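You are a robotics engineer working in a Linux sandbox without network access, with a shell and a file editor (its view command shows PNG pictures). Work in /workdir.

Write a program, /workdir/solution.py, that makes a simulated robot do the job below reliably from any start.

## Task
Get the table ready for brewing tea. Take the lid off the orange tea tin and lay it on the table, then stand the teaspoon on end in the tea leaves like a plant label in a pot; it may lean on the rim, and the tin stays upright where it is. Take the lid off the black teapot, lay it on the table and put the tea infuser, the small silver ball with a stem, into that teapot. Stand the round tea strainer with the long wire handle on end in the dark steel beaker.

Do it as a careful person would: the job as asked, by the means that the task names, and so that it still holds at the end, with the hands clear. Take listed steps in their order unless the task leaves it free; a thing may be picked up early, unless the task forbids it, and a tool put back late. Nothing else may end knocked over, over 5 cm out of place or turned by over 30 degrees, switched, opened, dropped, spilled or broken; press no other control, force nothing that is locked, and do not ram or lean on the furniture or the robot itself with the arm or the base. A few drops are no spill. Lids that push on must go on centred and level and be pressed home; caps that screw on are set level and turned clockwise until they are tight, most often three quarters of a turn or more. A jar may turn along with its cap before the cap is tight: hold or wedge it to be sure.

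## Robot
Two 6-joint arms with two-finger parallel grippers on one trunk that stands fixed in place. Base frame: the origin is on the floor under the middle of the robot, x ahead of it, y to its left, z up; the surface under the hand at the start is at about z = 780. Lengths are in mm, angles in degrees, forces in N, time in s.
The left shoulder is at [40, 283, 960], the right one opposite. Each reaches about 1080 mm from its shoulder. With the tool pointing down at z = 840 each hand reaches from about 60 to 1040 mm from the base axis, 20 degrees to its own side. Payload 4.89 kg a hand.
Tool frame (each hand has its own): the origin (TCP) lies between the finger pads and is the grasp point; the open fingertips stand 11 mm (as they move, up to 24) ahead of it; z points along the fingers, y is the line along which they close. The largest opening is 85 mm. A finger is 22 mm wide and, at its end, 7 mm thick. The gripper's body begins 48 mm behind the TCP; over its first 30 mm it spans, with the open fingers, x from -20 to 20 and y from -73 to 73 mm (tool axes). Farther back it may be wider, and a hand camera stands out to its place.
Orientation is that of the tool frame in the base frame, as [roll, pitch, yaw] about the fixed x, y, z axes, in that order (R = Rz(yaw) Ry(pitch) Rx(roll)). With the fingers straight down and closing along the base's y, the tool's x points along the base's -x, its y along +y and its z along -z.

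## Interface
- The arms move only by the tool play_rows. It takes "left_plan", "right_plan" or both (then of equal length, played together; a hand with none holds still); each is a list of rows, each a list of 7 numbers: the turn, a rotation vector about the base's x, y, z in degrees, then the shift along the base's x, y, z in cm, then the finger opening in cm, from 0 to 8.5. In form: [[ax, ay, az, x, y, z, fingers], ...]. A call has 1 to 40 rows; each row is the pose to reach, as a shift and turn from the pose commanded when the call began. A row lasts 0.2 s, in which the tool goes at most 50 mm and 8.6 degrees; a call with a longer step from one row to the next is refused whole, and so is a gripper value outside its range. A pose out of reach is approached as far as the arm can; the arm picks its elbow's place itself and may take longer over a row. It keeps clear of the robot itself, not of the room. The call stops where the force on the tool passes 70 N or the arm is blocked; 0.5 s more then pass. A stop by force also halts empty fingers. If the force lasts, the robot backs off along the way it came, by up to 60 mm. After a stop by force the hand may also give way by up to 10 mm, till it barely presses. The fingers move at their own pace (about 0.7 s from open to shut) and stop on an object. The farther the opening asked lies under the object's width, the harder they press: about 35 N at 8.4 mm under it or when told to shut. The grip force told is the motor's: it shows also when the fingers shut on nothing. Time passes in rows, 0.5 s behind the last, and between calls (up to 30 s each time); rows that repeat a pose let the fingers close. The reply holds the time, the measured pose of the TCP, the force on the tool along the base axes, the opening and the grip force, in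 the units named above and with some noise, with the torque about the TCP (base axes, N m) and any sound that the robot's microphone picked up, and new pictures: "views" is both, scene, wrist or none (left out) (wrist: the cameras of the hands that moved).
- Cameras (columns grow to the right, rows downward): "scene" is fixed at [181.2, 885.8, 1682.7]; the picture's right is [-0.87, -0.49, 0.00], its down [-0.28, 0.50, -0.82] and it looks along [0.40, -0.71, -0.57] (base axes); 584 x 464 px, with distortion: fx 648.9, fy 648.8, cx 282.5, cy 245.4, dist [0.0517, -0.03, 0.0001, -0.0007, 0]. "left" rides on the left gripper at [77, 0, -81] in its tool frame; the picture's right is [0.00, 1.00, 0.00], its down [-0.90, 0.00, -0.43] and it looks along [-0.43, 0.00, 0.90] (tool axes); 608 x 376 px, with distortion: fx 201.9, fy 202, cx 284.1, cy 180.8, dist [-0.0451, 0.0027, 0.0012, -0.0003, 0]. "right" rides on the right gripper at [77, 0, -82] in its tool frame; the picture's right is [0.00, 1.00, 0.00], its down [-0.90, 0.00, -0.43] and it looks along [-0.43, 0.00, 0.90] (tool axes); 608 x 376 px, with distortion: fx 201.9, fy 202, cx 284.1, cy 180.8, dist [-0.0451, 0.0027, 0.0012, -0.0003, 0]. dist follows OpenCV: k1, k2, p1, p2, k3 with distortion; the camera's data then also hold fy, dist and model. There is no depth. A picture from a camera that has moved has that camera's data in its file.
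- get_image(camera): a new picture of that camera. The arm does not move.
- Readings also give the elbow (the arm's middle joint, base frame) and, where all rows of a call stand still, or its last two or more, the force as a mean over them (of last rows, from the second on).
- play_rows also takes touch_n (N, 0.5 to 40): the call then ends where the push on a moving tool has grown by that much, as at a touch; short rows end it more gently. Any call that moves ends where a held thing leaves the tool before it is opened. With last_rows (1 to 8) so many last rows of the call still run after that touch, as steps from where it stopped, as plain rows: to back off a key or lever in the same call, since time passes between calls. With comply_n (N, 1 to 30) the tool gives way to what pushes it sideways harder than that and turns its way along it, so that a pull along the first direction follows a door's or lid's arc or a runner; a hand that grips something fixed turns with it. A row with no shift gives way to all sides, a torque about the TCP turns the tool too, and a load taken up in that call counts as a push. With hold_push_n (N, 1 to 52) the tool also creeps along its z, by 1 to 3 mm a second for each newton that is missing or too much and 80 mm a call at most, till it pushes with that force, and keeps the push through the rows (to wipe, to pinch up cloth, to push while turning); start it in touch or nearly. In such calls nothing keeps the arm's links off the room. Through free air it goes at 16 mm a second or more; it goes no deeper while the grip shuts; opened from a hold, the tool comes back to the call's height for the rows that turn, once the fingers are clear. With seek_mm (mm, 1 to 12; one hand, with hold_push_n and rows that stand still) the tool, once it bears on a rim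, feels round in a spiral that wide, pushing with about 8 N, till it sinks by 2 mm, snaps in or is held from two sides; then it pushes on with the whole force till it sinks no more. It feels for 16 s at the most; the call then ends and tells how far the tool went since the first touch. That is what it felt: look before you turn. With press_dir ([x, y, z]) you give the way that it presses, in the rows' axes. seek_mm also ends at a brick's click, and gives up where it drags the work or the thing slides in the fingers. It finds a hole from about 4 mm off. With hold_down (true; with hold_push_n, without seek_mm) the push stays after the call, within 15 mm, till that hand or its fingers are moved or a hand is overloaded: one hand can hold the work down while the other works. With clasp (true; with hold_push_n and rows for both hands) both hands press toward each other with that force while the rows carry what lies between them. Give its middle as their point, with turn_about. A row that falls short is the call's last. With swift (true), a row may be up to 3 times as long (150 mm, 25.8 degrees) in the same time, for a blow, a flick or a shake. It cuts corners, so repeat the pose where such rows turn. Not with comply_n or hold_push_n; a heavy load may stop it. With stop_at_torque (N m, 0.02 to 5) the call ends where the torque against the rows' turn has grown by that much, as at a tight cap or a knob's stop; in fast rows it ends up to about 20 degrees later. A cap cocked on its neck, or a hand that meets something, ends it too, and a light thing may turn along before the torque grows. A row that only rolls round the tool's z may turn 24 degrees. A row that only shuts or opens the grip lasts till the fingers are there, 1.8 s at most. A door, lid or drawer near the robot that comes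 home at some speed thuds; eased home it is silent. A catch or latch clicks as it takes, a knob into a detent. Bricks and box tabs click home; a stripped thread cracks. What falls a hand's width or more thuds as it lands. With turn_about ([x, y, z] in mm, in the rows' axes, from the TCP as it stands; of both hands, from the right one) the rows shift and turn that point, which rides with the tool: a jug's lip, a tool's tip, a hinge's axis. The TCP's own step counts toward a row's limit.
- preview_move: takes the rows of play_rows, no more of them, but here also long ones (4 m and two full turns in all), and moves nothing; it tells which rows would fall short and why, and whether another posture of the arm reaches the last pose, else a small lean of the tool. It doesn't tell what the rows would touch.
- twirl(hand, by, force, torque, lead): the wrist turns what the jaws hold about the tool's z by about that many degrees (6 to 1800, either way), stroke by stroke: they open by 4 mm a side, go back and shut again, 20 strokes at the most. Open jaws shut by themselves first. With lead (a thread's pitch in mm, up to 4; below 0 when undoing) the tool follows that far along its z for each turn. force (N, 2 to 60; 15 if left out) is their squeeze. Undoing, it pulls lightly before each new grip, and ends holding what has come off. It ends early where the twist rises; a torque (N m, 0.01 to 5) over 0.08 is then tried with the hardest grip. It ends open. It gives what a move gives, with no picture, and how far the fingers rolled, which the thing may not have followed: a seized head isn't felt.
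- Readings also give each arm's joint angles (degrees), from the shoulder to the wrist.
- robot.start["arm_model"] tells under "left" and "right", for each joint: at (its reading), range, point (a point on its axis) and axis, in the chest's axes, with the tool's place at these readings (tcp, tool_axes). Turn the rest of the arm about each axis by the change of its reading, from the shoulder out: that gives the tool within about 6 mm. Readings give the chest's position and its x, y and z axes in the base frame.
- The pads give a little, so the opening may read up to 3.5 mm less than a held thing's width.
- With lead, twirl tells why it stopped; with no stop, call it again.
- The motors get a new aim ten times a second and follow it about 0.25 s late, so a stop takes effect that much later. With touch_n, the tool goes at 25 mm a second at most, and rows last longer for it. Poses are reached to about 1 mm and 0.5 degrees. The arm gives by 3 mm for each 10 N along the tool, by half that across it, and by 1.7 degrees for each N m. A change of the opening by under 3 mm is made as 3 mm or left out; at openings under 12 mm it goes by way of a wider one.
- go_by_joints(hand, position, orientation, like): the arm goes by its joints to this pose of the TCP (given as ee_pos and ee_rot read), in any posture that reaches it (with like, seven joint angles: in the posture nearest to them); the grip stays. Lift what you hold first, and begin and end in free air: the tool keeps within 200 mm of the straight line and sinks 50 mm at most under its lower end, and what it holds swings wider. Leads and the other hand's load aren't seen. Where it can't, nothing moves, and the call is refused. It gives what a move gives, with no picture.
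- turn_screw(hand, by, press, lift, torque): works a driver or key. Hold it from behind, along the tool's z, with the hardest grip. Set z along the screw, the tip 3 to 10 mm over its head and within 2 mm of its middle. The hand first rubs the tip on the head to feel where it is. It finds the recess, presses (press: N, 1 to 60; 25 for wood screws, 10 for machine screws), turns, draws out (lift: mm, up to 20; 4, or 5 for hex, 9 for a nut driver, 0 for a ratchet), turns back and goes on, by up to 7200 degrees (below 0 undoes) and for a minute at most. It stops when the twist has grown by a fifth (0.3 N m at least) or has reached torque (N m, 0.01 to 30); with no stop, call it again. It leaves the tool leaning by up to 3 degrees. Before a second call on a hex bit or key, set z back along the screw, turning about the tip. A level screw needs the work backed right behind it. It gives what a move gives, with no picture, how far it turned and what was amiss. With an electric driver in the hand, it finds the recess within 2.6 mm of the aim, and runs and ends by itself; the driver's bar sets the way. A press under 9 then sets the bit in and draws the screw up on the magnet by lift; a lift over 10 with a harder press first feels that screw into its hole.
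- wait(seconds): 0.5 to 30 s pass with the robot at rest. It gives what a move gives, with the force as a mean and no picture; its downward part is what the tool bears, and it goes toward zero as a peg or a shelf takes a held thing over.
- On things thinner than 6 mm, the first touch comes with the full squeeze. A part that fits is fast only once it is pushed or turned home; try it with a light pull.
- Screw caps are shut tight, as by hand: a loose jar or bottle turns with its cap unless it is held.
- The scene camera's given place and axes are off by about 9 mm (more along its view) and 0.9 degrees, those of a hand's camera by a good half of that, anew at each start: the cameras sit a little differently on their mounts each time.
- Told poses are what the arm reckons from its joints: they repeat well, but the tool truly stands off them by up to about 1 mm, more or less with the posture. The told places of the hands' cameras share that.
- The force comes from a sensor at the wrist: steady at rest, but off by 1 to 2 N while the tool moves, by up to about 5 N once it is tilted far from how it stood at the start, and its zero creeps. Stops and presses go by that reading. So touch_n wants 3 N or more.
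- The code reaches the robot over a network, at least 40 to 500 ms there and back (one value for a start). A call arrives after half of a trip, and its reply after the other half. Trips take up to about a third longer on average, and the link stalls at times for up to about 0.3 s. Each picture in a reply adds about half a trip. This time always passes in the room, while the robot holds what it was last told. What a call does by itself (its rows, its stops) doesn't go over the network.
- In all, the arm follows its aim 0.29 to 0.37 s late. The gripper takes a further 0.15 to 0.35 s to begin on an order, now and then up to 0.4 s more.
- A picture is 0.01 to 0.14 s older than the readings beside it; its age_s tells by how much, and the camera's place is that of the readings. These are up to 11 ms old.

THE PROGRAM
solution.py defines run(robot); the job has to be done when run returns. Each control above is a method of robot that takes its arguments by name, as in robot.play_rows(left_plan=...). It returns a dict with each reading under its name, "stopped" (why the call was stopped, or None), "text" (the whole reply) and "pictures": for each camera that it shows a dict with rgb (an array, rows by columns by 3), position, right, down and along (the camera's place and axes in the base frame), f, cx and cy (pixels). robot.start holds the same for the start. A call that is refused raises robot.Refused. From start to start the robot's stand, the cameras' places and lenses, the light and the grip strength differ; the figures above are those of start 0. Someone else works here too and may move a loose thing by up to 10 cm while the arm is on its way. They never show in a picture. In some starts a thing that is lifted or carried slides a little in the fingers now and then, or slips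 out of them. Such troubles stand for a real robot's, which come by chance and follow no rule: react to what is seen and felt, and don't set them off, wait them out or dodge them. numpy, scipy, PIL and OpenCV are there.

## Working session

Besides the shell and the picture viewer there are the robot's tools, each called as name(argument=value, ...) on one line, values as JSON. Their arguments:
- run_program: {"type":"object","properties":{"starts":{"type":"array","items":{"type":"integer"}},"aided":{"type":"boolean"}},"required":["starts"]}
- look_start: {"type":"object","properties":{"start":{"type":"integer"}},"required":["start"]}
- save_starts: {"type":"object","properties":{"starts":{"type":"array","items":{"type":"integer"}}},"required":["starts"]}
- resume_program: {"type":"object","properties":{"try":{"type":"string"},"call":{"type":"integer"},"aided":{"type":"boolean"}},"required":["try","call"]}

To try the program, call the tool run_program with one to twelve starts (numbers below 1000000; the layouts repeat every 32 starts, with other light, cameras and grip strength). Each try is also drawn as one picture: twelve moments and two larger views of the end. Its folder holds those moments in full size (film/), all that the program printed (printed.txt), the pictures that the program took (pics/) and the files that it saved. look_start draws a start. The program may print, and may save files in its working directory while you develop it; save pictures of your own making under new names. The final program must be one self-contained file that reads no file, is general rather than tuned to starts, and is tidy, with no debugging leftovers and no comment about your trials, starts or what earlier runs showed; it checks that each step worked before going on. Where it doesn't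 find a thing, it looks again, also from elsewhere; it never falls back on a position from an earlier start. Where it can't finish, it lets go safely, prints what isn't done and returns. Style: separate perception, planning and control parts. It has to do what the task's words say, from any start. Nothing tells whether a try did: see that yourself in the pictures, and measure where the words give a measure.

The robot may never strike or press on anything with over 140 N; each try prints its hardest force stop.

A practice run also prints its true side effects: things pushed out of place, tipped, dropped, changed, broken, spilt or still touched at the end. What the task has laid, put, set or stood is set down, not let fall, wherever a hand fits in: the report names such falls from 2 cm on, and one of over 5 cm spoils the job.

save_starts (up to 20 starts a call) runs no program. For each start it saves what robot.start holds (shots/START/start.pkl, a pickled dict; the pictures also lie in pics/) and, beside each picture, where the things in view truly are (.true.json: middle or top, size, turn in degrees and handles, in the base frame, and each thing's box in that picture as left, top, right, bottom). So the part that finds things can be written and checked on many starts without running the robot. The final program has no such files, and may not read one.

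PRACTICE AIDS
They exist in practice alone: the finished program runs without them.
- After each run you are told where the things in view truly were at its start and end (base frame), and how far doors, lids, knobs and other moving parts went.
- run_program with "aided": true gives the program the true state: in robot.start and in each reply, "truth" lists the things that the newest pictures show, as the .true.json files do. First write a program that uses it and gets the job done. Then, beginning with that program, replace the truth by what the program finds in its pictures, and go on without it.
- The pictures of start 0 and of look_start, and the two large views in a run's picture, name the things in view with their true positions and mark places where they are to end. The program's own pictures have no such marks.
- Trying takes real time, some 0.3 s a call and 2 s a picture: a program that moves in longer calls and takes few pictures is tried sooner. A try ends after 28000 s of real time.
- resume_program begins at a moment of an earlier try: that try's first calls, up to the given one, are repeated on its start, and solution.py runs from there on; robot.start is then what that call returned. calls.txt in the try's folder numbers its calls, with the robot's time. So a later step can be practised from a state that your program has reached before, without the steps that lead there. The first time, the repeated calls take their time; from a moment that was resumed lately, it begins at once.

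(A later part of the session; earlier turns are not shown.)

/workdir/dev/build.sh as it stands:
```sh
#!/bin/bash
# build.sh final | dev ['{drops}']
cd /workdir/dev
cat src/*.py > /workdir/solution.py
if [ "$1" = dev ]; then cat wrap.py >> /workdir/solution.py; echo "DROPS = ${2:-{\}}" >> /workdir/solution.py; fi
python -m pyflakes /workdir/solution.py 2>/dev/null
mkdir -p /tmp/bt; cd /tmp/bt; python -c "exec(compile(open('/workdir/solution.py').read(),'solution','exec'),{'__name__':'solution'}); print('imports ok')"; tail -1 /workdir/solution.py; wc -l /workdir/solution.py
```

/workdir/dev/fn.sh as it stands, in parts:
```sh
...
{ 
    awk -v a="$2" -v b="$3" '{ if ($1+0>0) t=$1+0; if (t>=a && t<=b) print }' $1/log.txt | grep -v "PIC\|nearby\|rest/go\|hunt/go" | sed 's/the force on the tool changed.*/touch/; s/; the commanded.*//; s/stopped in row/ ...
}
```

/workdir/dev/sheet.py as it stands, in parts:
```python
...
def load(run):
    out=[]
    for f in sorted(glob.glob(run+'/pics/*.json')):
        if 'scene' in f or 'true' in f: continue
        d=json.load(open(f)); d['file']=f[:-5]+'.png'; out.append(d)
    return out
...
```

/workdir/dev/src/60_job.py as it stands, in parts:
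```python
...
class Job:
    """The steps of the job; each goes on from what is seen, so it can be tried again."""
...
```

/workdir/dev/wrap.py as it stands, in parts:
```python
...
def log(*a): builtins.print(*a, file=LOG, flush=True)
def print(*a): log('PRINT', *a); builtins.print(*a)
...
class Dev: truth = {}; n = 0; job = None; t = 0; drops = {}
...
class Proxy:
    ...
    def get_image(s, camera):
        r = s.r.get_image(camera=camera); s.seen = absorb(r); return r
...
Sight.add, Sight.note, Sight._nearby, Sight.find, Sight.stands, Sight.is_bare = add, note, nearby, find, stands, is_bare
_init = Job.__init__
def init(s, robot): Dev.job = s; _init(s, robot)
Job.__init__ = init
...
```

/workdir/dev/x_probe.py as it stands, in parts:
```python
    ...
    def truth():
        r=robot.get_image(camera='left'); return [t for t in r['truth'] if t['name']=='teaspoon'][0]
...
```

run_program(starts=[2011,3517,4242,5903,77031,81234,123456,250007,604218,999983])

```text
start 2011: the program ran to its end; ended at 275 s after 131 calls; force stops 0; side effects: none; picture: runs/024_start2011/film.png
truly, at the start (base frame, mm): tea strainer middle [580.0, 20.0, 804.0], turned 0.0 degrees; beaker top [750.0, 300.0, 784.0], turned -90.0 degrees; tea tin middle [830.0, 150.0, 836.0], turned -90.0 degrees; teaspoon middle [660.0, 180.0, 787.0], turned 90.0 degrees; tea tin top [830.0, 150.0, 784.0], turned -90.0 degrees; teapot lid middle [780.0, -150.0, 896.0], turned -90.0 degrees; slab table guest end top [870.0, 0.0, 780.0], turned -90.0 degrees; tea infuser middle [600.0, -150.0, 835.0], turned -90.0 degrees; steel beaker middle [750.0, 300.0, 833.0], turned -90.0 degrees; dark teapot middle [780.0, -147.0, 833.0], turned -90.0 degrees; lid middle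 [830.0, 150.0, 887.0], turned -90.0 degrees
truly, at the end (base frame, mm): tea strainer middle [732.0, 303.0, 869.0], turned 167.0 degrees; beaker top [750.0, 300.0, 784.0], turned -90.0 degrees; tea tin middle [830.0, 150.0, 836.0], turned -90.0 degrees; teaspoon middle [842.0, 136.0, 853.0], turned 142.0 degrees; tea tin top [830.0, 150.0, 784.0], turned -90.0 degrees; teapot lid middle [680.0, -328.0, 798.0], turned -90.0 degrees; slab table guest end top [870.0, 0.0, 780.0], turned -90.0 degrees; tea infuser middle [780.0, -150.0, 842.0], turned -70.0 degrees; guest teapot top [780.0, -150.0, 787.0], turned -90.0 degrees; steel beaker middle [750.0, 300.0, 833.0], turned -90.0 degrees
The table is ready for brewing tea.

start 3517: the program ran to its end; ended at 259 s after 131 calls; force stops 0; side effects: none; picture: runs/024_start3517/film.png
truly, at the start (base frame, mm): tea strainer middle [580.0, 20.0, 804.0], turned 0.0 degrees; beaker top [750.0, 300.0, 784.0], turned -90.0 degrees; tea tin middle [830.0, 150.0, 836.0], turned -90.0 degrees; teaspoon middle [660.0, 180.0, 787.0], turned 90.0 degrees; teapot lid middle [780.0, -150.0, 896.0], turned -90.0 degrees; slab table guest end top [870.0, 0.0, 780.0], turned -90.0 degrees; tea infuser middle [600.0, -150.0, 835.0], turned -90.0 degrees; dark teapot middle [780.0, -147.0, 833.0], turned -90.0 degrees; steel beaker middle [750.0, 300.0, 833.0], turned -90.0 degrees; lid middle [830.0, 150.0, 887.0], turned -90.0 degrees
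truly, at the end (base frame, mm): tea strainer middle [722.0, 305.0, 874.0], turned 163.0 degrees; beaker top [750.0, 300.0, 784.0], turned -90.0 degrees; tea tin middle [830.0, 151.0, 836.0], turned -90.0 degrees; teaspoon middle [844.0, 145.0, 855.0], turned 157.0 degrees; tea tin top [830.0, 151.0, 784.0], turned -90.0 degrees; teapot lid middle [660.0, -269.0, 798.0], turned -90.0 degrees; slab table guest end top [870.0, 0.0, 780.0], turned -90.0 degrees; tea infuser middle [780.0, -150.0, 842.0], turned -69.0 degrees; guest teapot top [780.0, -150.0, 787.0], turned -90.0 degrees; steel beaker middle [750.0, 300.0, 833.0], turned -90.0 degrees
The table is ready for brewing tea.

start 4242: the program ran to its end; ended at 318 s after 131 calls; force stops 0; side effects: none; picture: runs/024_start4242/film.png
truly, at the start (base frame, mm): tea strainer middle [580.0, 20.0, 804.0], turned 0.0 degrees; beaker top [750.0, 300.0, 784.0], turned -90.0 degrees; tea tin middle [830.0, 150.0, 836.0], turned -90.0 degrees; teaspoon middle [660.0, 180.0, 787.0], turned 90.0 degrees; teapot lid middle [780.0, -150.0, 896.0], turned -90.0 degrees; slab table guest end top [870.0, 0.0, 780.0], turned -90.0 degrees; tea infuser middle [600.0, -150.0, 835.0], turned -90.0 degrees; dark teapot middle [780.0, -147.0, 833.0], turned -90.0 degrees; steel beaker middle [750.0, 300.0, 833.0], turned -90.0 degrees; lid middle [830.0, 150.0, 887.0], turned -90.0 degrees
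truly, at the end (base frame, mm): tea strainer middle [733.0, 302.0, 869.0], turned 166.0 degrees; beaker top [750.0, 300.0, 784.0], turned -90.0 degrees; tea tin middle [830.0, 153.0, 836.0], turned -89.0 degrees; teaspoon middle [844.0, 143.0, 855.0], turned 150.0 degrees; tea tin top [830.0, 153.0, 784.0], turned -89.0 degrees; teapot lid middle [940.0, -271.0, 798.0], turned -90.0 degrees; slab table guest end top [870.0, 0.0, 780.0], turned -90.0 degrees; tea infuser middle [780.0, -150.0, 842.0], turned -70.0 degrees; guest teapot top [780.0, -150.0, 787.0], turned -90.0 degrees; steel beaker middle [750.0, 300.0, 833.0], turned -90.0 degrees
The table is ready for brewing tea.

start 5903: the program ran to its end; ended at 242 s after 131 calls; force stops 0; side effects: none; picture: runs/024_start5903/film.png
truly, at the start (base frame, mm): tea strainer middle [530.0, 20.0, 804.0], turned 0.0 degrees; beaker top [700.0, 300.0, 784.0], turned -90.0 degrees; tea tin middle [780.0, 150.0, 836.0], turned -90.0 degrees; teaspoon middle [610.0, 180.0, 787.0], turned 90.0 degrees; tea tin top [780.0, 150.0, 784.0], turned -90.0 degrees; teapot lid middle [730.0, -150.0, 896.0], turned -90.0 degrees; slab table guest end top [820.0, 0.0, 780.0], turned -90.0 degrees; tea infuser middle [550.0, -150.0, 835.0], turned -90.0 degrees; steel beaker middle [700.0, 300.0, 833.0], turned -90.0 degrees; dark teapot middle [730.0, -147.0, 833.0], turned -90.0 degrees; lid middle [780.0, 150.0, 887.0], turned -90.0 degrees
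truly, at the end (base frame, mm): tea strainer middle [683.0, 302.0, 869.0], turned 169.0 degrees; beaker top [700.0, 300.0, 784.0], turned -90.0 degrees; tea tin middle [780.0, 149.0, 836.0], turned -90.0 degrees; teaspoon middle [793.0, 135.0, 854.0], turned 139.0 degrees; tea tin top [780.0, 149.0, 784.0], turned -90.0 degrees; teapot lid middle [869.0, -50.0, 798.0], turned -90.0 degrees; slab table guest end top [820.0, 0.0, 780.0], turned -90.0 degrees; tea infuser middle [731.0, -150.0, 842.0], turned -68.0 degrees; guest teapot top [730.0, -150.0, 787.0], turned -90.0 degrees; steel beaker middle [700.0, 300.0, 833.0], turned -90.0 degrees
The table is ready for brewing tea.

start 77031: the program ran to its end; ended at 258 s after 137 calls; force stops 0; side effects: none; picture: runs/024_start77031/film.png
truly, at the start (base frame, mm): tea strainer middle [530.0, 20.0, 804.0], turned 0.0 degrees; beaker top [700.0, 300.0, 784.0], turned -90.0 degrees; tea tin middle [780.0, 150.0, 836.0], turned -90.0 degrees; teaspoon middle [610.0, 180.0, 787.0], turned 90.0 degrees; tea tin top [780.0, 150.0, 784.0], turned -90.0 degrees; teapot lid middle [730.0, -150.0, 896.0], turned -90.0 degrees; slab table guest end top [820.0, 0.0, 780.0], turned -90.0 degrees; tea infuser middle [550.0, -150.0, 835.0], turned -90.0 degrees; dark teapot middle [730.0, -147.0, 833.0], turned -90.0 degrees; steel beaker middle [700.0, 300.0, 833.0], turned -90.0 degrees; lid middle [780.0, 150.0, 887.0], turned -90.0 degrees
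truly, at the end (base frame, mm): tea strainer middle [683.0, 304.0, 869.0], turned 169.0 degrees; beaker top [700.0, 300.0, 784.0], turned -90.0 degrees; tea tin middle [780.0, 150.0, 836.0], turned -90.0 degrees; teaspoon middle [788.0, 145.0, 852.0], turned 167.0 degrees; tea tin top [780.0, 150.0, 784.0], turned -90.0 degrees; teapot lid middle [870.0, -50.0, 798.0], turned -90.0 degrees; slab table guest end top [820.0, 0.0, 780.0], turned -90.0 degrees; tea infuser middle [730.0, -150.0, 842.0], turned -99.0 degrees; guest teapot top [730.0, -150.0, 787.0], turned -90.0 degrees; steel beaker middle [700.0, 300.0, 833.0], turned -90.0 degrees
The table is ready for brewing tea.

start 81234: the program ran to its end; ended at 249 s after 139 calls; force stops 0; side effects: none; picture: runs/024_start81234/film.png
truly, at the start (base frame, mm): tea strainer middle [580.0, 20.0, 804.0], turned 0.0 degrees; beaker top [750.0, 300.0, 784.0], turned -90.0 degrees; tea tin middle [830.0, 150.0, 836.0], turned -90.0 degrees; teaspoon middle [660.0, 180.0, 787.0], turned 90.0 degrees; teapot lid middle [780.0, -150.0, 896.0], turned -90.0 degrees; slab table guest end top [870.0, 0.0, 780.0], turned -90.0 degrees; tea infuser middle [600.0, -150.0, 835.0], turned -90.0 degrees; dark teapot middle [780.0, -147.0, 833.0], turned -90.0 degrees
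truly, at the end (base frame, mm): tea strainer middle [775.0, 293.0, 876.0], turned -14.0 degrees; beaker top [750.0, 300.0, 784.0], turned -90.0 degrees; tea tin middle [830.0, 149.0, 836.0], turned -90.0 degrees; teaspoon middle [844.0, 139.0, 853.0], turned 154.0 degrees; tea tin top [830.0, 149.0, 784.0], turned -90.0 degrees; teapot lid middle [661.0, -310.0, 798.0], turned -90.0 degrees; slab table guest end top [870.0, 0.0, 780.0], turned -90.0 degrees; steel beaker middle [750.0, 300.0, 833.0], turned -90.0 degrees
The table is ready for brewing tea.

start 123456: the program ran to its end; ended at 255 s after 132 calls; force stops 0; side effects: none; picture: runs/024_start123456/film.png
truly, at the start (base frame, mm): tea strainer middle [630.0, 20.0, 804.0], turned 0.0 degrees; beaker top [800.0, 300.0, 784.0], turned -90.0 degrees; tea tin middle [880.0, 150.0, 836.0], turned -90.0 degrees; teaspoon middle [710.0, 180.0, 787.0], turned 90.0 degrees; tea tin top [880.0, 150.0, 784.0], turned -90.0 degrees; teapot lid middle [830.0, -150.0, 896.0], turned -90.0 degrees; slab table guest end top [920.0, 0.0, 780.0], turned -90.0 degrees; tea infuser middle [650.0, -150.0, 835.0], turned -90.0 degrees
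truly, at the end (base frame, mm): tea strainer middle [783.0, 305.0, 869.0], turned 162.0 degrees; beaker top [800.0, 300.0, 784.0], turned -90.0 degrees; tea tin middle [880.0, 149.0, 836.0], turned -90.0 degrees; teaspoon middle [894.0, 137.0, 854.0], turned 144.0 degrees; tea tin top [880.0, 149.0, 784.0], turned -90.0 degrees; teapot lid middle [710.0, -271.0, 798.0], turned -90.0 degrees; slab table guest end top [920.0, 0.0, 780.0], turned -90.0 degrees; tea infuser middle [831.0, -150.0, 842.0], turned -71.0 degrees; guest teapot top [830.0, -150.0, 787.0], turned -90.0 degrees
The table is ready for brewing tea.

start 250007: the program ran to its end; ended at 258 s after 143 calls; force stops 0; side effects: none; picture: runs/024_start250007/film.png
truly, at the start (base frame, mm): tea strainer middle [580.0, 20.0, 804.0], turned 0.0 degrees; beaker top [750.0, 300.0, 784.0], turned -90.0 degrees; tea tin middle [830.0, 150.0, 836.0], turned -90.0 degrees; teaspoon middle [660.0, 180.0, 787.0], turned 90.0 degrees; tea tin top [830.0, 150.0, 784.0], turned -90.0 degrees; teapot lid middle [780.0, -150.0, 896.0], turned -90.0 degrees; slab table guest end top [870.0, 0.0, 780.0], turned -90.0 degrees; tea infuser middle [600.0, -150.0, 835.0], turned -90.0 degrees; dark teapot middle [780.0, -147.0, 833.0], turned -90.0 degrees; lid middle [830.0, 150.0, 887.0], turned -90.0 degrees
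truly, at the end (base frame, mm): tea strainer middle [773.0, 288.0, 876.0], turned -29.0 degrees; beaker top [750.0, 300.0, 784.0], turned -90.0 degrees; tea tin middle [830.0, 149.0, 836.0], turned -90.0 degrees; teaspoon middle [840.0, 148.0, 854.0], turned 172.0 degrees; tea tin top [830.0, 149.0, 784.0], turned -90.0 degrees; teapot lid middle [939.0, -270.0, 798.0], turned -90.0 degrees; slab table guest end top [870.0, 0.0, 780.0], turned -90.0 degrees; tea infuser middle [781.0, -149.0, 842.0], turned -70.0 degrees; steel beaker middle [750.0, 300.0, 833.0], turned -90.0 degrees
The table is ready for brewing tea.

start 604218: the program ran to its end; ended at 252 s after 135 calls; force stops 0; side effects: none; picture: runs/024_start604218/film.png
truly, at the start (base frame, mm): tea strainer middle [580.0, 20.0, 804.0], turned 0.0 degrees; beaker top [750.0, 300.0, 784.0], turned -90.0 degrees; tea tin middle [830.0, 150.0, 836.0], turned -90.0 degrees; teaspoon middle [660.0, 180.0, 787.0], turned 90.0 degrees; teapot lid middle [780.0, -150.0, 896.0], turned -90.0 degrees; slab table guest end top [870.0, 0.0, 780.0], turned -90.0 degrees; tea infuser middle [600.0, -150.0, 835.0], turned -90.0 degrees; steel beaker middle [750.0, 300.0, 833.0], turned -90.0 degrees; lid middle [830.0, 150.0, 887.0], turned -90.0 degrees
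truly, at the end (base frame, mm): tea strainer middle [733.0, 303.0, 869.0], turned 169.0 degrees; beaker top [750.0, 300.0, 784.0], turned -90.0 degrees; tea tin middle [831.0, 151.0, 836.0], turned -90.0 degrees; teaspoon middle [839.0, 150.0, 854.0], turned 174.0 degrees; tea tin top [831.0, 151.0, 784.0], turned -90.0 degrees; teapot lid middle [940.0, -270.0, 798.0], turned -90.0 degrees; slab table guest end top [870.0, 0.0, 780.0], turned -90.0 degrees; tea infuser middle [779.0, -149.0, 842.0], turned -70.0 degrees; guest teapot top [780.0, -150.0, 787.0], turned -90.0 degrees; steel beaker middle [750.0, 300.0, 833.0], turned -90.0 degrees
The table is ready for brewing tea.

start 999983: the program ran to its end; ended at 257 s after 132 calls; force stops 0; side effects: none; picture: runs/024_start999983/film.png
truly, at the start (base frame, mm): tea strainer middle [530.0, 20.0, 804.0], turned 0.0 degrees; beaker top [700.0, 300.0, 784.0], turned -90.0 degrees; tea tin middle [780.0, 150.0, 836.0], turned -90.0 degrees; teaspoon middle [610.0, 180.0, 787.0], turned 90.0 degrees; teapot lid middle [730.0, -150.0, 896.0], turned -90.0 degrees; slab table guest end top [820.0, 0.0, 780.0], turned -90.0 degrees; tea infuser middle [550.0, -150.0, 835.0], turned -90.0 degrees; steel beaker middle [700.0, 300.0, 833.0], turned -90.0 degrees; lid middle [780.0, 150.0, 887.0], turned -90.0 degrees
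truly, at the end (base frame, mm): tea strainer middle [683.0, 303.0, 869.0], turned 163.0 degrees; beaker top [700.0, 300.0, 784.0], turned -90.0 degrees; tea tin middle [780.0, 151.0, 836.0], turned -90.0 degrees; teaspoon middle [795.0, 145.0, 854.0], turned 155.0 degrees; tea tin top [780.0, 151.0, 784.0], turned -90.0 degrees; teapot lid middle [870.0, -49.0, 798.0], turned -90.0 degrees; slab table guest end top [820.0, 0.0, 780.0], turned -90.0 degrees; tea infuser middle [729.0, -149.0, 842.0], turned -98.0 degrees; guest teapot top [730.0, -150.0, 787.0], turned -90.0 degrees; steel beaker middle [700.0, 300.0, 833.0], turned -90.0 degrees
The table is ready for brewing tea.
```

```bash
cd /workdir/dev; python sheet.py 024_
```

```text
(no output)
```

View /workdir/dev/z.png

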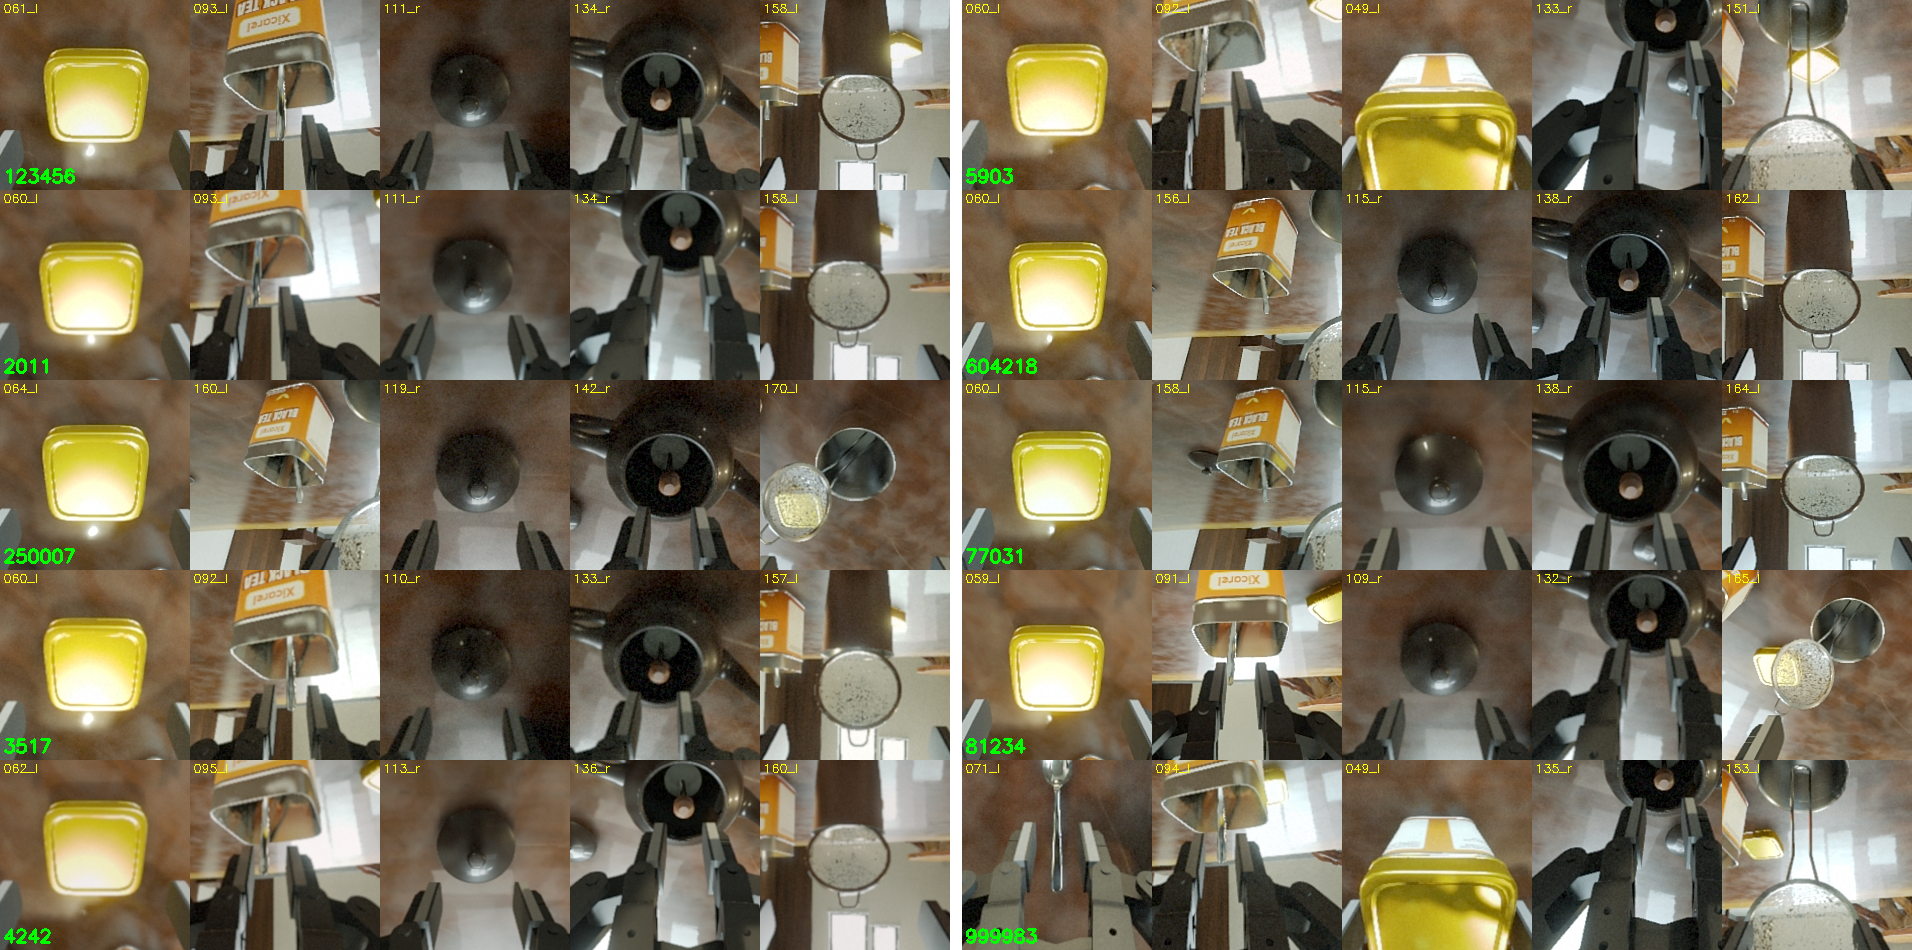

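```bash
cd /workdir/runs; python - <<'EOF'
import glob,ast,numpy as np
for f in sorted(glob.glob('01[89]*/log.txt')+glob.glob('02[012]*/log.txt')):
    E={}
    for l in open(f):
        if l.startswith('END'): t=ast.literal_eval(l[4:]); E[t['name']]=t
    s,b,p,t=E.get('tea strainer'),E.get('steel beaker'),E.get('teaspoon'),E.get('tea tin')
    if s and b and s['centre'][2]>850: print(f[:12],(np.array(s['centre'])-b['centre']).round().tolist(),'tilt',s['tilt'],s['foot_top_z'],'| spoon',p['tilt'],p['foot_top_z'], s['size'] if '018_start18' in f else '')
EOF
```

```text
018_start18/ [-18.0, 3.0, 36.0] tilt 104 [773.0, 965.0] | spoon 65 [787.0, 922.0] [184.0, 65.0, 47.0]
018_start20/ [-18.0, 4.0, 36.0] tilt 103 [774.0, 964.0] | spoon 67 [787.0, 921.0] 
018_start21/ [-17.0, 2.0, 36.0] tilt 104 [773.0, 964.0] | spoon 68 [785.0, 921.0] 
018_start23/ [-28.0, 3.0, 42.0] tilt 93 [781.0, 969.0] | spoon 72 [782.0, 920.0] 
018_start25/ [-17.0, 4.0, 36.0] tilt 104 [774.0, 964.0] | spoon 72 [781.0, 920.0] 
018_start3/l [-18.0, 2.0, 36.0] tilt 103 [773.0, 965.0] | spoon 71 [785.0, 924.0] 
018_start5/l [-17.0, 1.0, 36.0] tilt 104 [773.0, 964.0] | spoon 115 [780.0, 915.0] 
018_start8/l [-17.0, 3.0, 36.0] tilt 104 [773.0, 964.0] | spoon 68 [787.0, 924.0] 
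019_start28/ [-28.0, 4.0, 42.0] tilt 94 [781.0, 969.0] | spoon 70 [781.0, 920.0] 
019_start29/ [-28.0, 4.0, 42.0] tilt 94 [781.0, 968.0] | spoon 71 [784.0, 923.0] 
019_start30/ [-17.0, 3.0, 36.0] tilt 104 [773.0, 965.0] | spoon 71 [785.0, 925.0] 
019_start31/ [-17.0, 2.0, 36.0] tilt 104 [773.0, 964.0] | spoon 71 [787.0, 926.0] 
019_start33/ [-18.0, 3.0, 36.0] tilt 103 [774.0, 965.0] | spoon 71 [784.0, 923.0] 
019_start35/ [-17.0, 2.0, 36.0] tilt 103 [773.0, 965.0] | spoon 65 [785.0, 918.0] 
019_start36/ [-17.0, 2.0, 36.0] tilt 104 [773.0, 965.0] | spoon 72 [784.0, 924.0] 
019_start37/ [-19.0, -22.0, 41.0] tilt 95 [780.0, 968.0] | spoon 70 [786.0, 924.0] 
020_start26/ [-17.0, 4.0, 36.0] tilt 103 [773.0, 965.0] | spoon 65 [791.0, 925.0] 
020_start32/ [-19.0, 4.0, 36.0] tilt 103 [774.0, 965.0] | spoon 72 [783.0, 921.0] 
020_start34/ [-29.0, 1.0, 42.0] tilt 94 [781.0, 968.0] | spoon 0 [780.0, 794.0] 
020_start39/ [26.0, -3.0, 43.0] tilt 43 [794.0, 957.0] | spoon 68 [790.0, 927.0] 
020_start40/ [22.0, -4.0, 37.0] tilt 102 [775.0, 965.0] | spoon 0 [780.0, 794.0] 
020_start41/ [17.0, 20.0, 43.0] tilt 42 [795.0, 957.0] | spoon 0 [780.0, 794.0] 
021_start26/ [-17.0, 3.0, 36.0] tilt 104 [773.0, 964.0] | spoon 111 [780.0, 916.0] 
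021_start27/ [3.0, 17.0, 36.0] tilt 104 [773.0, 964.0] | spoon 110 [782.0, 920.0] 
021_start34/ [-19.0, 4.0, 36.0] tilt 103 [774.0, 965.0] | spoon 65 [789.0, 923.0] 
021_start38/ [-17.0, 1.0, 36.0] tilt 104 [773.0, 964.0] | spoon 73 [778.0, 919.0] 
021_start41/ [26.0, -3.0, 43.0] tilt 42 [796.0, 956.0] | spoon 117 [782.0, 915.0] 
021_start42/ [-44.0, -17.0, 54.0] tilt 14 [841.0, 932.0] | spoon 120 [790.0, 920.0] 
021_start43/ [-19.0, 4.0, 36.0] tilt 103 [774.0, 965.0] | spoon 72 [781.0, 920.0] 
021_start44/ [-17.0, 1.0, 36.0] tilt 104 [773.0, 964.0] | spoon 117 [785.0, 916.0] 
021_start45/ [25.0, -3.0, 43.0] tilt 42 [796.0, 956.0] | spoon 80 [780.0, 923.0] 
022_start40/ [-17.0, 2.0, 36.0] tilt 104 [773.0, 964.0] | spoon 71 [781.0, 920.0] 
022_start46/ [-28.0, 5.0, 41.0] tilt 94 [781.0, 968.0] | spoon 71 [785.0, 923.0] 
022_start47/ [-17.0, 3.0, 36.0] tilt 104 [773.0, 964.0] | spoon 72 [785.0, 924.0] 
022_start48/ [-18.0, 2.0, 36.0] tilt 103 [773.0, 965.0] | spoon 71 [782.0, 921.0] 
022_start50/ [-19.0, 2.0, 36.0] tilt 103 [774.0, 965.0] | spoon 69 [788.0, 925.0] 
```

```bash
cd /workdir/runs; python - <<'EOF'
import cv2,numpy as np,glob,json
ims=[]
for r,n in (('024_start250007',6),('024_start81234',6)):
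    for f in sorted(glob.glob(r+'/pics/*left.png'))[-n+1:]:
        im=cv2.imread(f); im=(255*(im/255.)**0.7).astype(np.uint8)[:,110:470].copy()
        cv2.putText(im,f[9:15]+' '+f[-12:-9],(5,15),0,0.5,(0,255,255),1); ims.append(im)
cv2.imwrite('/workdir/dev/z.png',np.vstack([np.hstack(ims[i:i+5]) for i in range(0,len(ims),5)]))
EOF
```

```text
(no output)
```

View /workdir/dev/z.png

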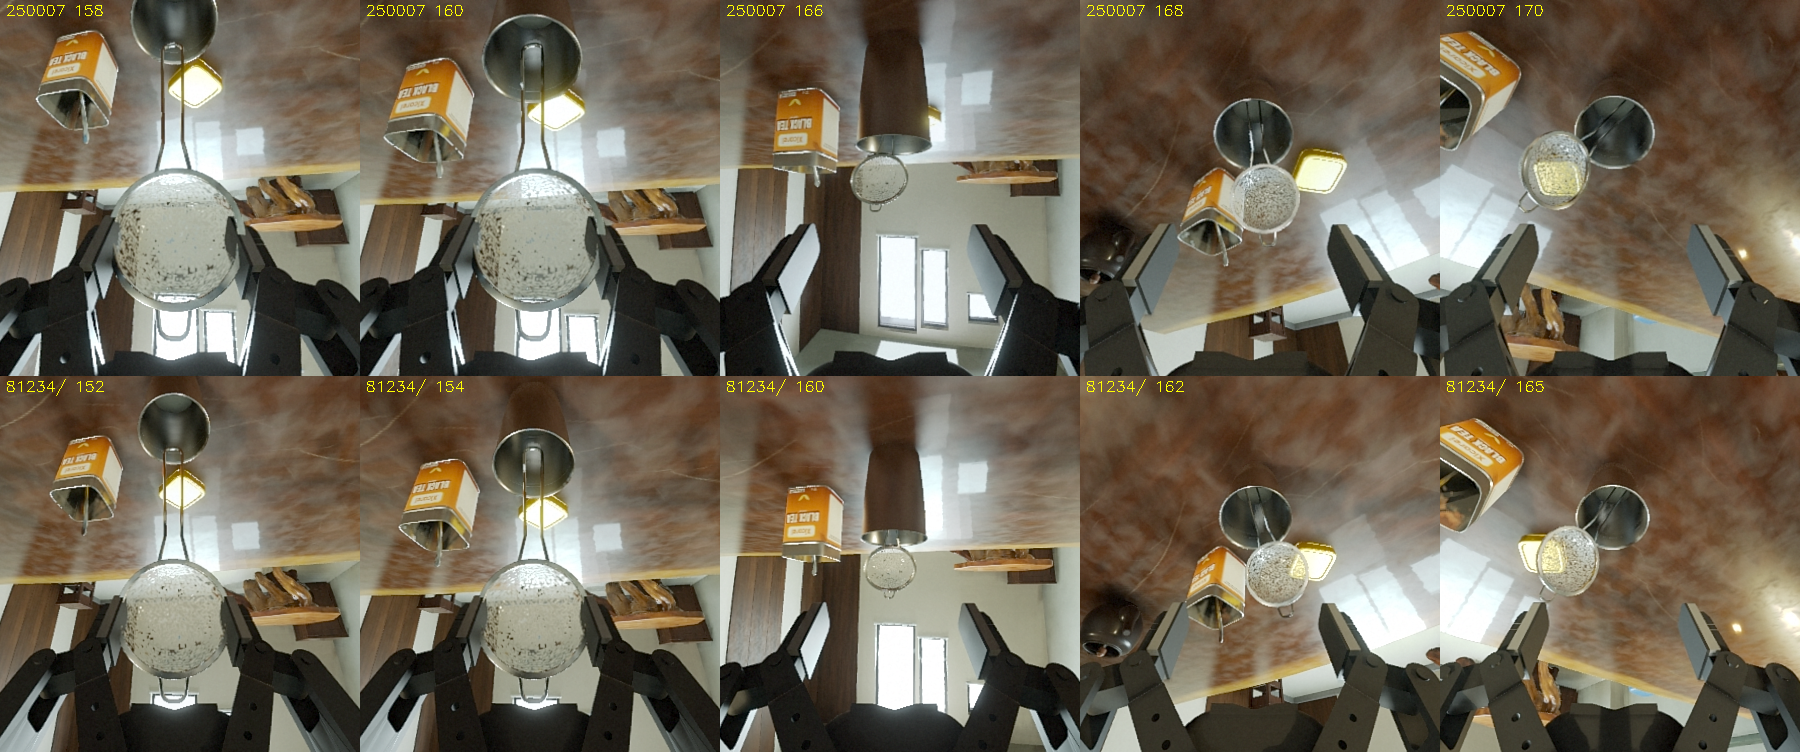

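```bash
cd /workdir/runs; for r in 020_start39 020_start41 021_start41 021_start45 022_start47; do echo "=== $r"; n=$(grep -n "stand/take/grip/fingers" $r/log.txt | tail -1 | cut -d: -f1); tail -n +$n $r/log.txt | grep -v "PIC\|rest/go\|END\|nearby\|note" | sed 's/the force on the tool changed.*/touch/; s/; the commanded.*//; s/stopped in row/row/' | cut -c1-200 | head -18; done
```

```text
=== 020_start39
 368.6 l stand/take/grip/fingers n3 at [582.6  22.5 819.2] e [0.1 0.  0.3] w 64.4 F [-1.8 -0.2 -0.9] T [0.09, -0.15, 0.0] 
 370.7 l stand/take/move n6 at [582.2  22.6 868.8] e [-0.3  0.1 -0.1] w 64.4 F [-2.  -0.2 -1.9] T [0.09, -0.16, -0.01] 
 374.2 l stand/enter/go n13 at [ 650.8  310.  1075. ] e [-0.5  0.1  0.1] w 64.4 F [ 1.3 -1.4  0.4] T [0.17, 0.23, 0.09] 
   INHAND strainer [-0.7 -1.6  0.2] tilt 76
INJECTED DROP strainer
 380.7 l stand/enter/move n4 at [ 682.6  304.5 1075. ] e [-14.8   2.5   0.1] w 0.0 F [ 0.8 -1.6  1.5] T [0.19, 0.25, 0.11] STOP the held thing left the tool
PRINT Trouble: the strainer slipped out of the fingers.
 385.9 l clear/let_go/fingers n3 at [ 682.6  304.5 1075. ] e [0. 0. 0.] w 84.8 F [ 0.9 -1.3  1.4] T [0.16, 0.26, 0.08] 
 388.1 l clear/let_go/move n7 at [ 642.3  311.5 1119.3] e [-0.4 -0.4  0.1] w 84.8 F [ 1.3 -1.3  1.3] T [0.18, 0.3, 0.08] 
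 390.4 l stand/hunt/go n7 at [724.4 297.6 959.7] e [-0.2 -0.2  0.1] w 84.8 F [-0.6  0.1  0.4] T [0.01, -0.08, 0.0] 
   TRUTH strainer [653.0, 308.0, 1020.0] -> [725.0, 292.0, 876.0] yaw -10.0 -> -17.0 tilt 42 z [796.0, 956.0]
   TRUTH spoon [797.0, 140.0, 862.0] -> [796.0, 136.0, 860.0] yaw 146.0 -> 138.0 tilt 68 z [792.0, 929.0]
   find strainer False  reach 170 cpu 0.3
 393.4 l stand/hunt/go n7 at [504.2 298.2 959. ] e [-0.4  0.4 -0.6] w 84.8 F [-0.6 -0.3  0.3] T [0.06, -0.07, 0.0] 
   find strainer False  reach 170 cpu 0.2
 396.9 l stand/hunt/go n10 at [724.7  77.3 960.3] e [ 0.1 -0.5  0.7] w 84.8 F [-0.7  0.2 -0.3] T [-0.02, -0.08, -0.01] 
   find strainer False  reach 170 cpu 0.2
 401.2 l stand/hunt/go n13 at [724.2 517.8 959.6] e [-0.4  0.  -0. ] w 84.8 F [-0.5 -0.9 -0.4] T [0.15, -0.06, 0.0] 
=== 020_start41
 229.8 l stand/take/grip/fingers n3 at [681.9  18.6 819.8] e [0.  0.  0.1] w 64.5 F [-0.8 -0.5 -0.8] T [0.04, 0.03, -0.07] 
 231.7 l stand/take/move n6 at [681.8  18.6 869.1] e [-0.1  0.  -0.6] w 64.5 F [-0.1  0.9 -1.6] T [-0.11, 0.14, 0.02] 
 235.3 l stand/enter/go n14 at [ 749.6  306.4 1074.2] e [-0.2 -0.3 -0.2] w 64.5 F [ 1.3 -0.9  0.5] T [0.13, 0.16, 0.07] 
   INHAND strainer [-0.4  0.5  0.9] tilt 76
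 237.1 l stand/enter/move n4 at [ 795.9  298.3 1074.2] e [-0.   0.2 -0.2] w 64.5 F [-0.1 -0.7  0.1] T [0.08, -0.02, 0.1] 
   INHAND strainer [0.  0.3 0.5] tilt 76
   in_hand strainer dfoot [-2.8 -1.1  1.7] fit [0.65] cerr [-3.4 -1.2  2. ]
INJECTED DROP strainer
 243.3 l stand/enter/feel n12 at [ 796.1  298.3 1054.9] e [ 0.2  0.2 35.5] w 0.0 F [ 0.2 -1.4  1. ] T [0.16, 0.08, 0.15] STOP the held thing left the tool
PRINT Trouble: the strainer slipped out of the fingers.
 248.3 l clear/let_go/fingers n3 at [ 796.1  298.3 1054.9] e [0. 0. 0.] w 85.2 F [ 0.1 -1.2  1. ] T [0.15, 0.05, 0.13] 
 250.4 l clear/let_go/move n7 at [ 756.   304.4 1098.5] e [ 0.2 -0.3 -0.4] w 85.2 F [ 0.  -0.7  0.9] T [0.1, 0.02, 0.08] 
 252.6 l stand/hunt/go n7 at [838.6 292.9 959.6] e [-0.3  0.4 -0. ] w 85.2 F [-0.7  0.9  0.3] T [-0.13, -0.09, 0.0] 
   TRUTH strainer [799.0, 298.0, 1019.0] -> [825.0, 297.0, 876.0] yaw -7.0 -> -8.0 tilt 42 z [796.0, 956.0]
   find strainer False  reach 170 cpu 0.2
 255.2 l stand/hunt/go n8 at [619.2 292.3 959.2] e [ 0.3 -0.2 -0.4] w 85.2 F [ 0.   1.  -0.8] T [-0.13, 0.0, 0.01] 
   find strainer False  reach 170 cpu 0.2
 258.6 l stand/hunt/go n11 at [839.1  71.9 959.5] e [ 0.2 -0.6 -0.1] w 85.2 F [-0.4  0.8 -0.5] T [-0.12, -0.04, -0.01] 
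=== 021_start41
 324.7 l stand/take/grip/fingers n3 at [681.5  19.  819.4] e [0.1 0.  0.3] w 64.5 F [-0.6  0.8 -1.2] T [-0.09, 0.08, 0.03] 
 326.6 l stand/take/move n6 at [681.4  19.  869.5] e [0.  0.  0.4] w 64.5 F [ 0.3  1.1 -2.2] T [-0.13, 0.24, 0.03] 
 330.2 l stand/enter/go n14 at [ 749.2  306.2 1074.3] e [-0.4  0.2  0.2] w 64.5 F [ 0.7 -1.1  0.1] T [0.13, 0.05, 0.13] 
   INHAND strainer [-0.6  0.3  0.2] tilt 76
 332.0 l stand/enter/move n4 at [ 796.6  297.8 1074.2] e [ 0.3 -0.3  0.1] w 64.5 F [ 0.  -1.1 -0.1] T [0.12, -0.02, 0.13] 
   INHAND strainer [0.4 0.6 0.5] tilt 76
   in_hand strainer dfoot [-4.7 -0.8  6.3] fit [0.62] cerr [-2.9 -1.7  6.9]
INJECTED DROP strainer
 338.4 l stand/enter/feel n13 at [ 796.4  298.  1056.1] e [ 0.1 -0.1 37. ] w 0.0 F [ 0.3 -0.6  0.4] T [0.07, 0.02, 0.08] STOP the held thing left the tool
PRINT Trouble: the strainer slipped out of the fingers.
 343.3 l clear/let_go/fingers n3 at [ 796.4  298.  1056.1] e [0. 0. 0.] w 84.9 F [ 0.3 -0.6  0.3] T [0.07, 0.0, 0.09] 
 345.6 l clear/let_go/move n8 at [ 755.8  304.6 1099.6] e [-0.   0.1 -0.2] w 84.9 F [ 1.1 -1.1 -0.1] T [0.13, 0.05, 0.11] 
 347.4 l stand/hunt/go n5 at [ 685.1  292.2 1001.5] e [ 0.7  0.1 -0.7] w 84.9 F [ 0.1 -0.4  0.1] T [0.08, -0.02, 0.05] 
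   TRUTH strainer [799.0, 298.0, 1019.0] -> [826.0, 297.0, 876.0] yaw -7.0 -> -8.0 tilt 42 z [796.0, 956.0]
   find strainer False  reach 170 cpu 0.4
 349.7 l stand/hunt/go n5 at [618.6 292.1 959.7] e [-0.3  0.   0.1] w 84.9 F [ 0.6  0.3 -1.4] T [-0.03, 0.08, 0.0] 
   find strainer False  reach 170 cpu 0.2
 353.8 l stand/hunt/go n15 at [838.6  72.  959.6] e [-0.3 -0.1 -0. ] w 84.9 F [ 0.6  0.3 -0.5] T [-0.05, 0.08, -0.01] 
=== 021_start45
 335.8 l stand/take/grip/fingers n3 at [581.4  19.7 819.4] e [0.1 0.  0.3] w 64.5 F [1.5 1.1 0.3] T [-0.07, 0.15, 0.1] 
 337.8 l stand/take/move n6 at [580.9  19.6 869.1] e [-0.4 -0.1  0. ] w 64.5 F [ 1.5  0.5 -0.8] T [0.0, 0.22, 0.03] 
 341.2 l stand/enter/go n13 at [ 648.3  309.  1074.4] e [-0.9  0.2  0.4] w 64.5 F [-0.8 -1.8 -0.8] T [0.13, -0.16, 0.22] 
   INHAND strainer [-1.3 -0.5 -0.2] tilt 76
 343.0 l stand/enter/move n4 at [ 698.9  300.9 1073.3] e [ 0.8  0.  -0.7] w 64.5 F [-1.4 -2.  -0.3] T [0.14, -0.15, 0.25] 
   INHAND strainer [-0.7 -0.4 -1. ] tilt 76
   in_hand strainer dfoot [ 0.5 -1.6  0.1] fit [0.69] cerr [ 1.2 -1.4 -1. ]
INJECTED DROP strainer
 348.9 l stand/enter/feel n12 at [ 698.8  300.9 1069.3] e [ 0.7  0.  50.3] w 0.0 F [-1.4 -1.8  0.3] T [0.12, -0.13, 0.24] STOP the held thing left the tool
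PRINT Trouble: the strainer slipped out of the fingers.
 353.7 l clear/let_go/fingers n3 at [ 698.8  300.9 1069.3] e [0. 0. 0.] w 84.7 F [-1.5 -1.7  0.4] T [0.13, -0.12, 0.24] 
 356.1 l clear/let_go/move n8 at [ 658.2  308.7 1112.5] e [-0.4  0.  -0.7] w 84.7 F [-0.9 -1.3 -0.7] T [0.08, -0.18, 0.18] 
 357.9 l stand/hunt/go n5 at [ 586.4  293.8 1001.9] e [-0.3  0.  -0.3] w 84.7 F [ 0.  -1.4  0. ] T [0.13, -0.01, 0.13] 
   TRUTH strainer [701.0, 300.0, 1020.0] -> [725.0, 297.0, 876.0] yaw -9.0 -> -9.0 tilt 42 z [796.0, 956.0]
   find strainer False  reach 170 cpu 0.3
 360.4 l stand/hunt/go n6 at [520.8 294.2 959.5] e [-0.3  0.4 -0.1] w 84.7 F [ 0.7 -0.1  0. ] T [0.03, 0.11, 0.01] 
   find strainer False  reach 170 cpu 0.3
 364.5 l stand/hunt/go n14 at [741.4  73.  959.8] e [ 0.3 -0.8  0.2] w 84.7 F [ 0.5  0.  -0.1] T [-0.01, 0.06, 0.0] 
=== 022_start47
 322.8 l stand/take/grip/fingers n3 at [581.1  21.6 819.8] e [0.1 0.  0.3] w 64.4 F [ 1.4 -0.8 -0.4] T [0.12, 0.22, -0.09] 
 324.8 l stand/take/move n6 at [580.5  21.4 869.5] e [-0.5 -0.2  0. ] w 64.4 F [ 1.  -0.9 -1.5] T [0.12, 0.25, -0.11] 
 328.2 l stand/enter/go n13 at [ 649.3  308.4 1073.7] e [-0.5 -0.6 -0.5] w 64.4 F [-2.1  0.4  0.8] T [0.01, -0.07, 0.01] 
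   INHAND strainer [-0.6  0.1 -0.8] tilt 76
 330.4 l stand/enter/move n4 at [ 698.9  301.2 1074.6] e [0.3 0.5 0.4] w 64.4 F [-2.4  0.8  0.9] T [-0.05, -0.08, -0.02] 
   INHAND strainer [-0.4 -0.5  0.3] tilt 76
   in_hand strainer dfoot [-4.1 -0.2  4.4] fit [0.66] cerr [-4.4  0.3  4.3]
 334.3 l stand/enter/feel n13 at [ 698.9  301.2 1019.1] e [ 0.3  0.5 -0.1] w 64.4 F [-2.   0.8  1.2] T [-0.05, -0.01, -0.01] 
   INHAND strainer [-0.8 -0.  -0.1] tilt 76
 339.9 l stand/feel n22 at [663.4 306.8 946.6] e [-0.5 -0.5  0.3] w 64.4 F [-2.1  0.8  1.2] T [-0.01, 0.05, -0.04] 
 342.1 l stand/feel n9 at [654.1 309.  925.4] e [ 3.1 -0.6  9.1] w 64.4 F [-3.1  0.9  1.9] T [-0.02, -0.03, -0.02] STOP row 8 (left hand): touch
 344.0 l stand/let_go/fingers n3 at [654.3 308.2 925.5] e [ 0.2 -0.8  0.1] w 85.3 F [-3.1  0.8  1.5] T [0.01, 0.02, -0.01] 
 346.4 l stand/let_go/move n8 at [603.4 317.6 954.9] e [ 0.7 -0.9 -0. ] w 85.3 F [-2.1  0.5  1. ] T [0.01, 0.03, -0.01] 
   TRUTH strainer [702.0, 301.0, 965.0] -> [683.0, 303.0, 869.0] yaw -10.0 -> 170.0 tilt 104 z [773.0, 964.0]
   stands strainer True 0.54 {'name': 'tea strainer', 'centre': [683.0, 303.0, 869.0], 'size': [184.0, 65.0, 47.0], 'yaw': 170.0, 'tilt': 104, 'foot_top_z': [773.0, 964.0], 'handles': [[702.0, 300.0, 
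PRINT The table is ready for brewing tea.
```

```bash
cd /workdir/dev; python - <<'EOF'
s=open('wrap.py').read()
if '_letgo' not in s:
    s=s.replace("_init = Job.__init__\n","""_letgo = Job.let_go
def peek(hand, tag):
    Dev.proxy.get_image(hand.name); t = Dev.truth.get(Dev.held); log('   PEEK', tag, Dev.held, t and (t['centre'], t['tilt'], t['yaw'], t['foot_top_z']), Dev.held in Dev.proxy.seen)
def let_go(s, hand):
    if not (hand.load and hand.load.thing in ('strainer', 'spoon') and Dev.truth): return _letgo(s, hand)
    Dev.held = hand.load.thing; peek(hand, 'before'); f = hand.fingers
    def fingers(o): w = f(o); peek(hand, 'opened'); return w
    hand.fingers = fingers
    try: return _letgo(s, hand)
    finally: del hand.fingers
Job.let_go = let_go
_init = Job.__init__
""")
    open('wrap.py','w').write(s)
EOF
./build.sh dev
```

```text
imports ok
DROPS = {}
1690 /workdir/solution.py
```

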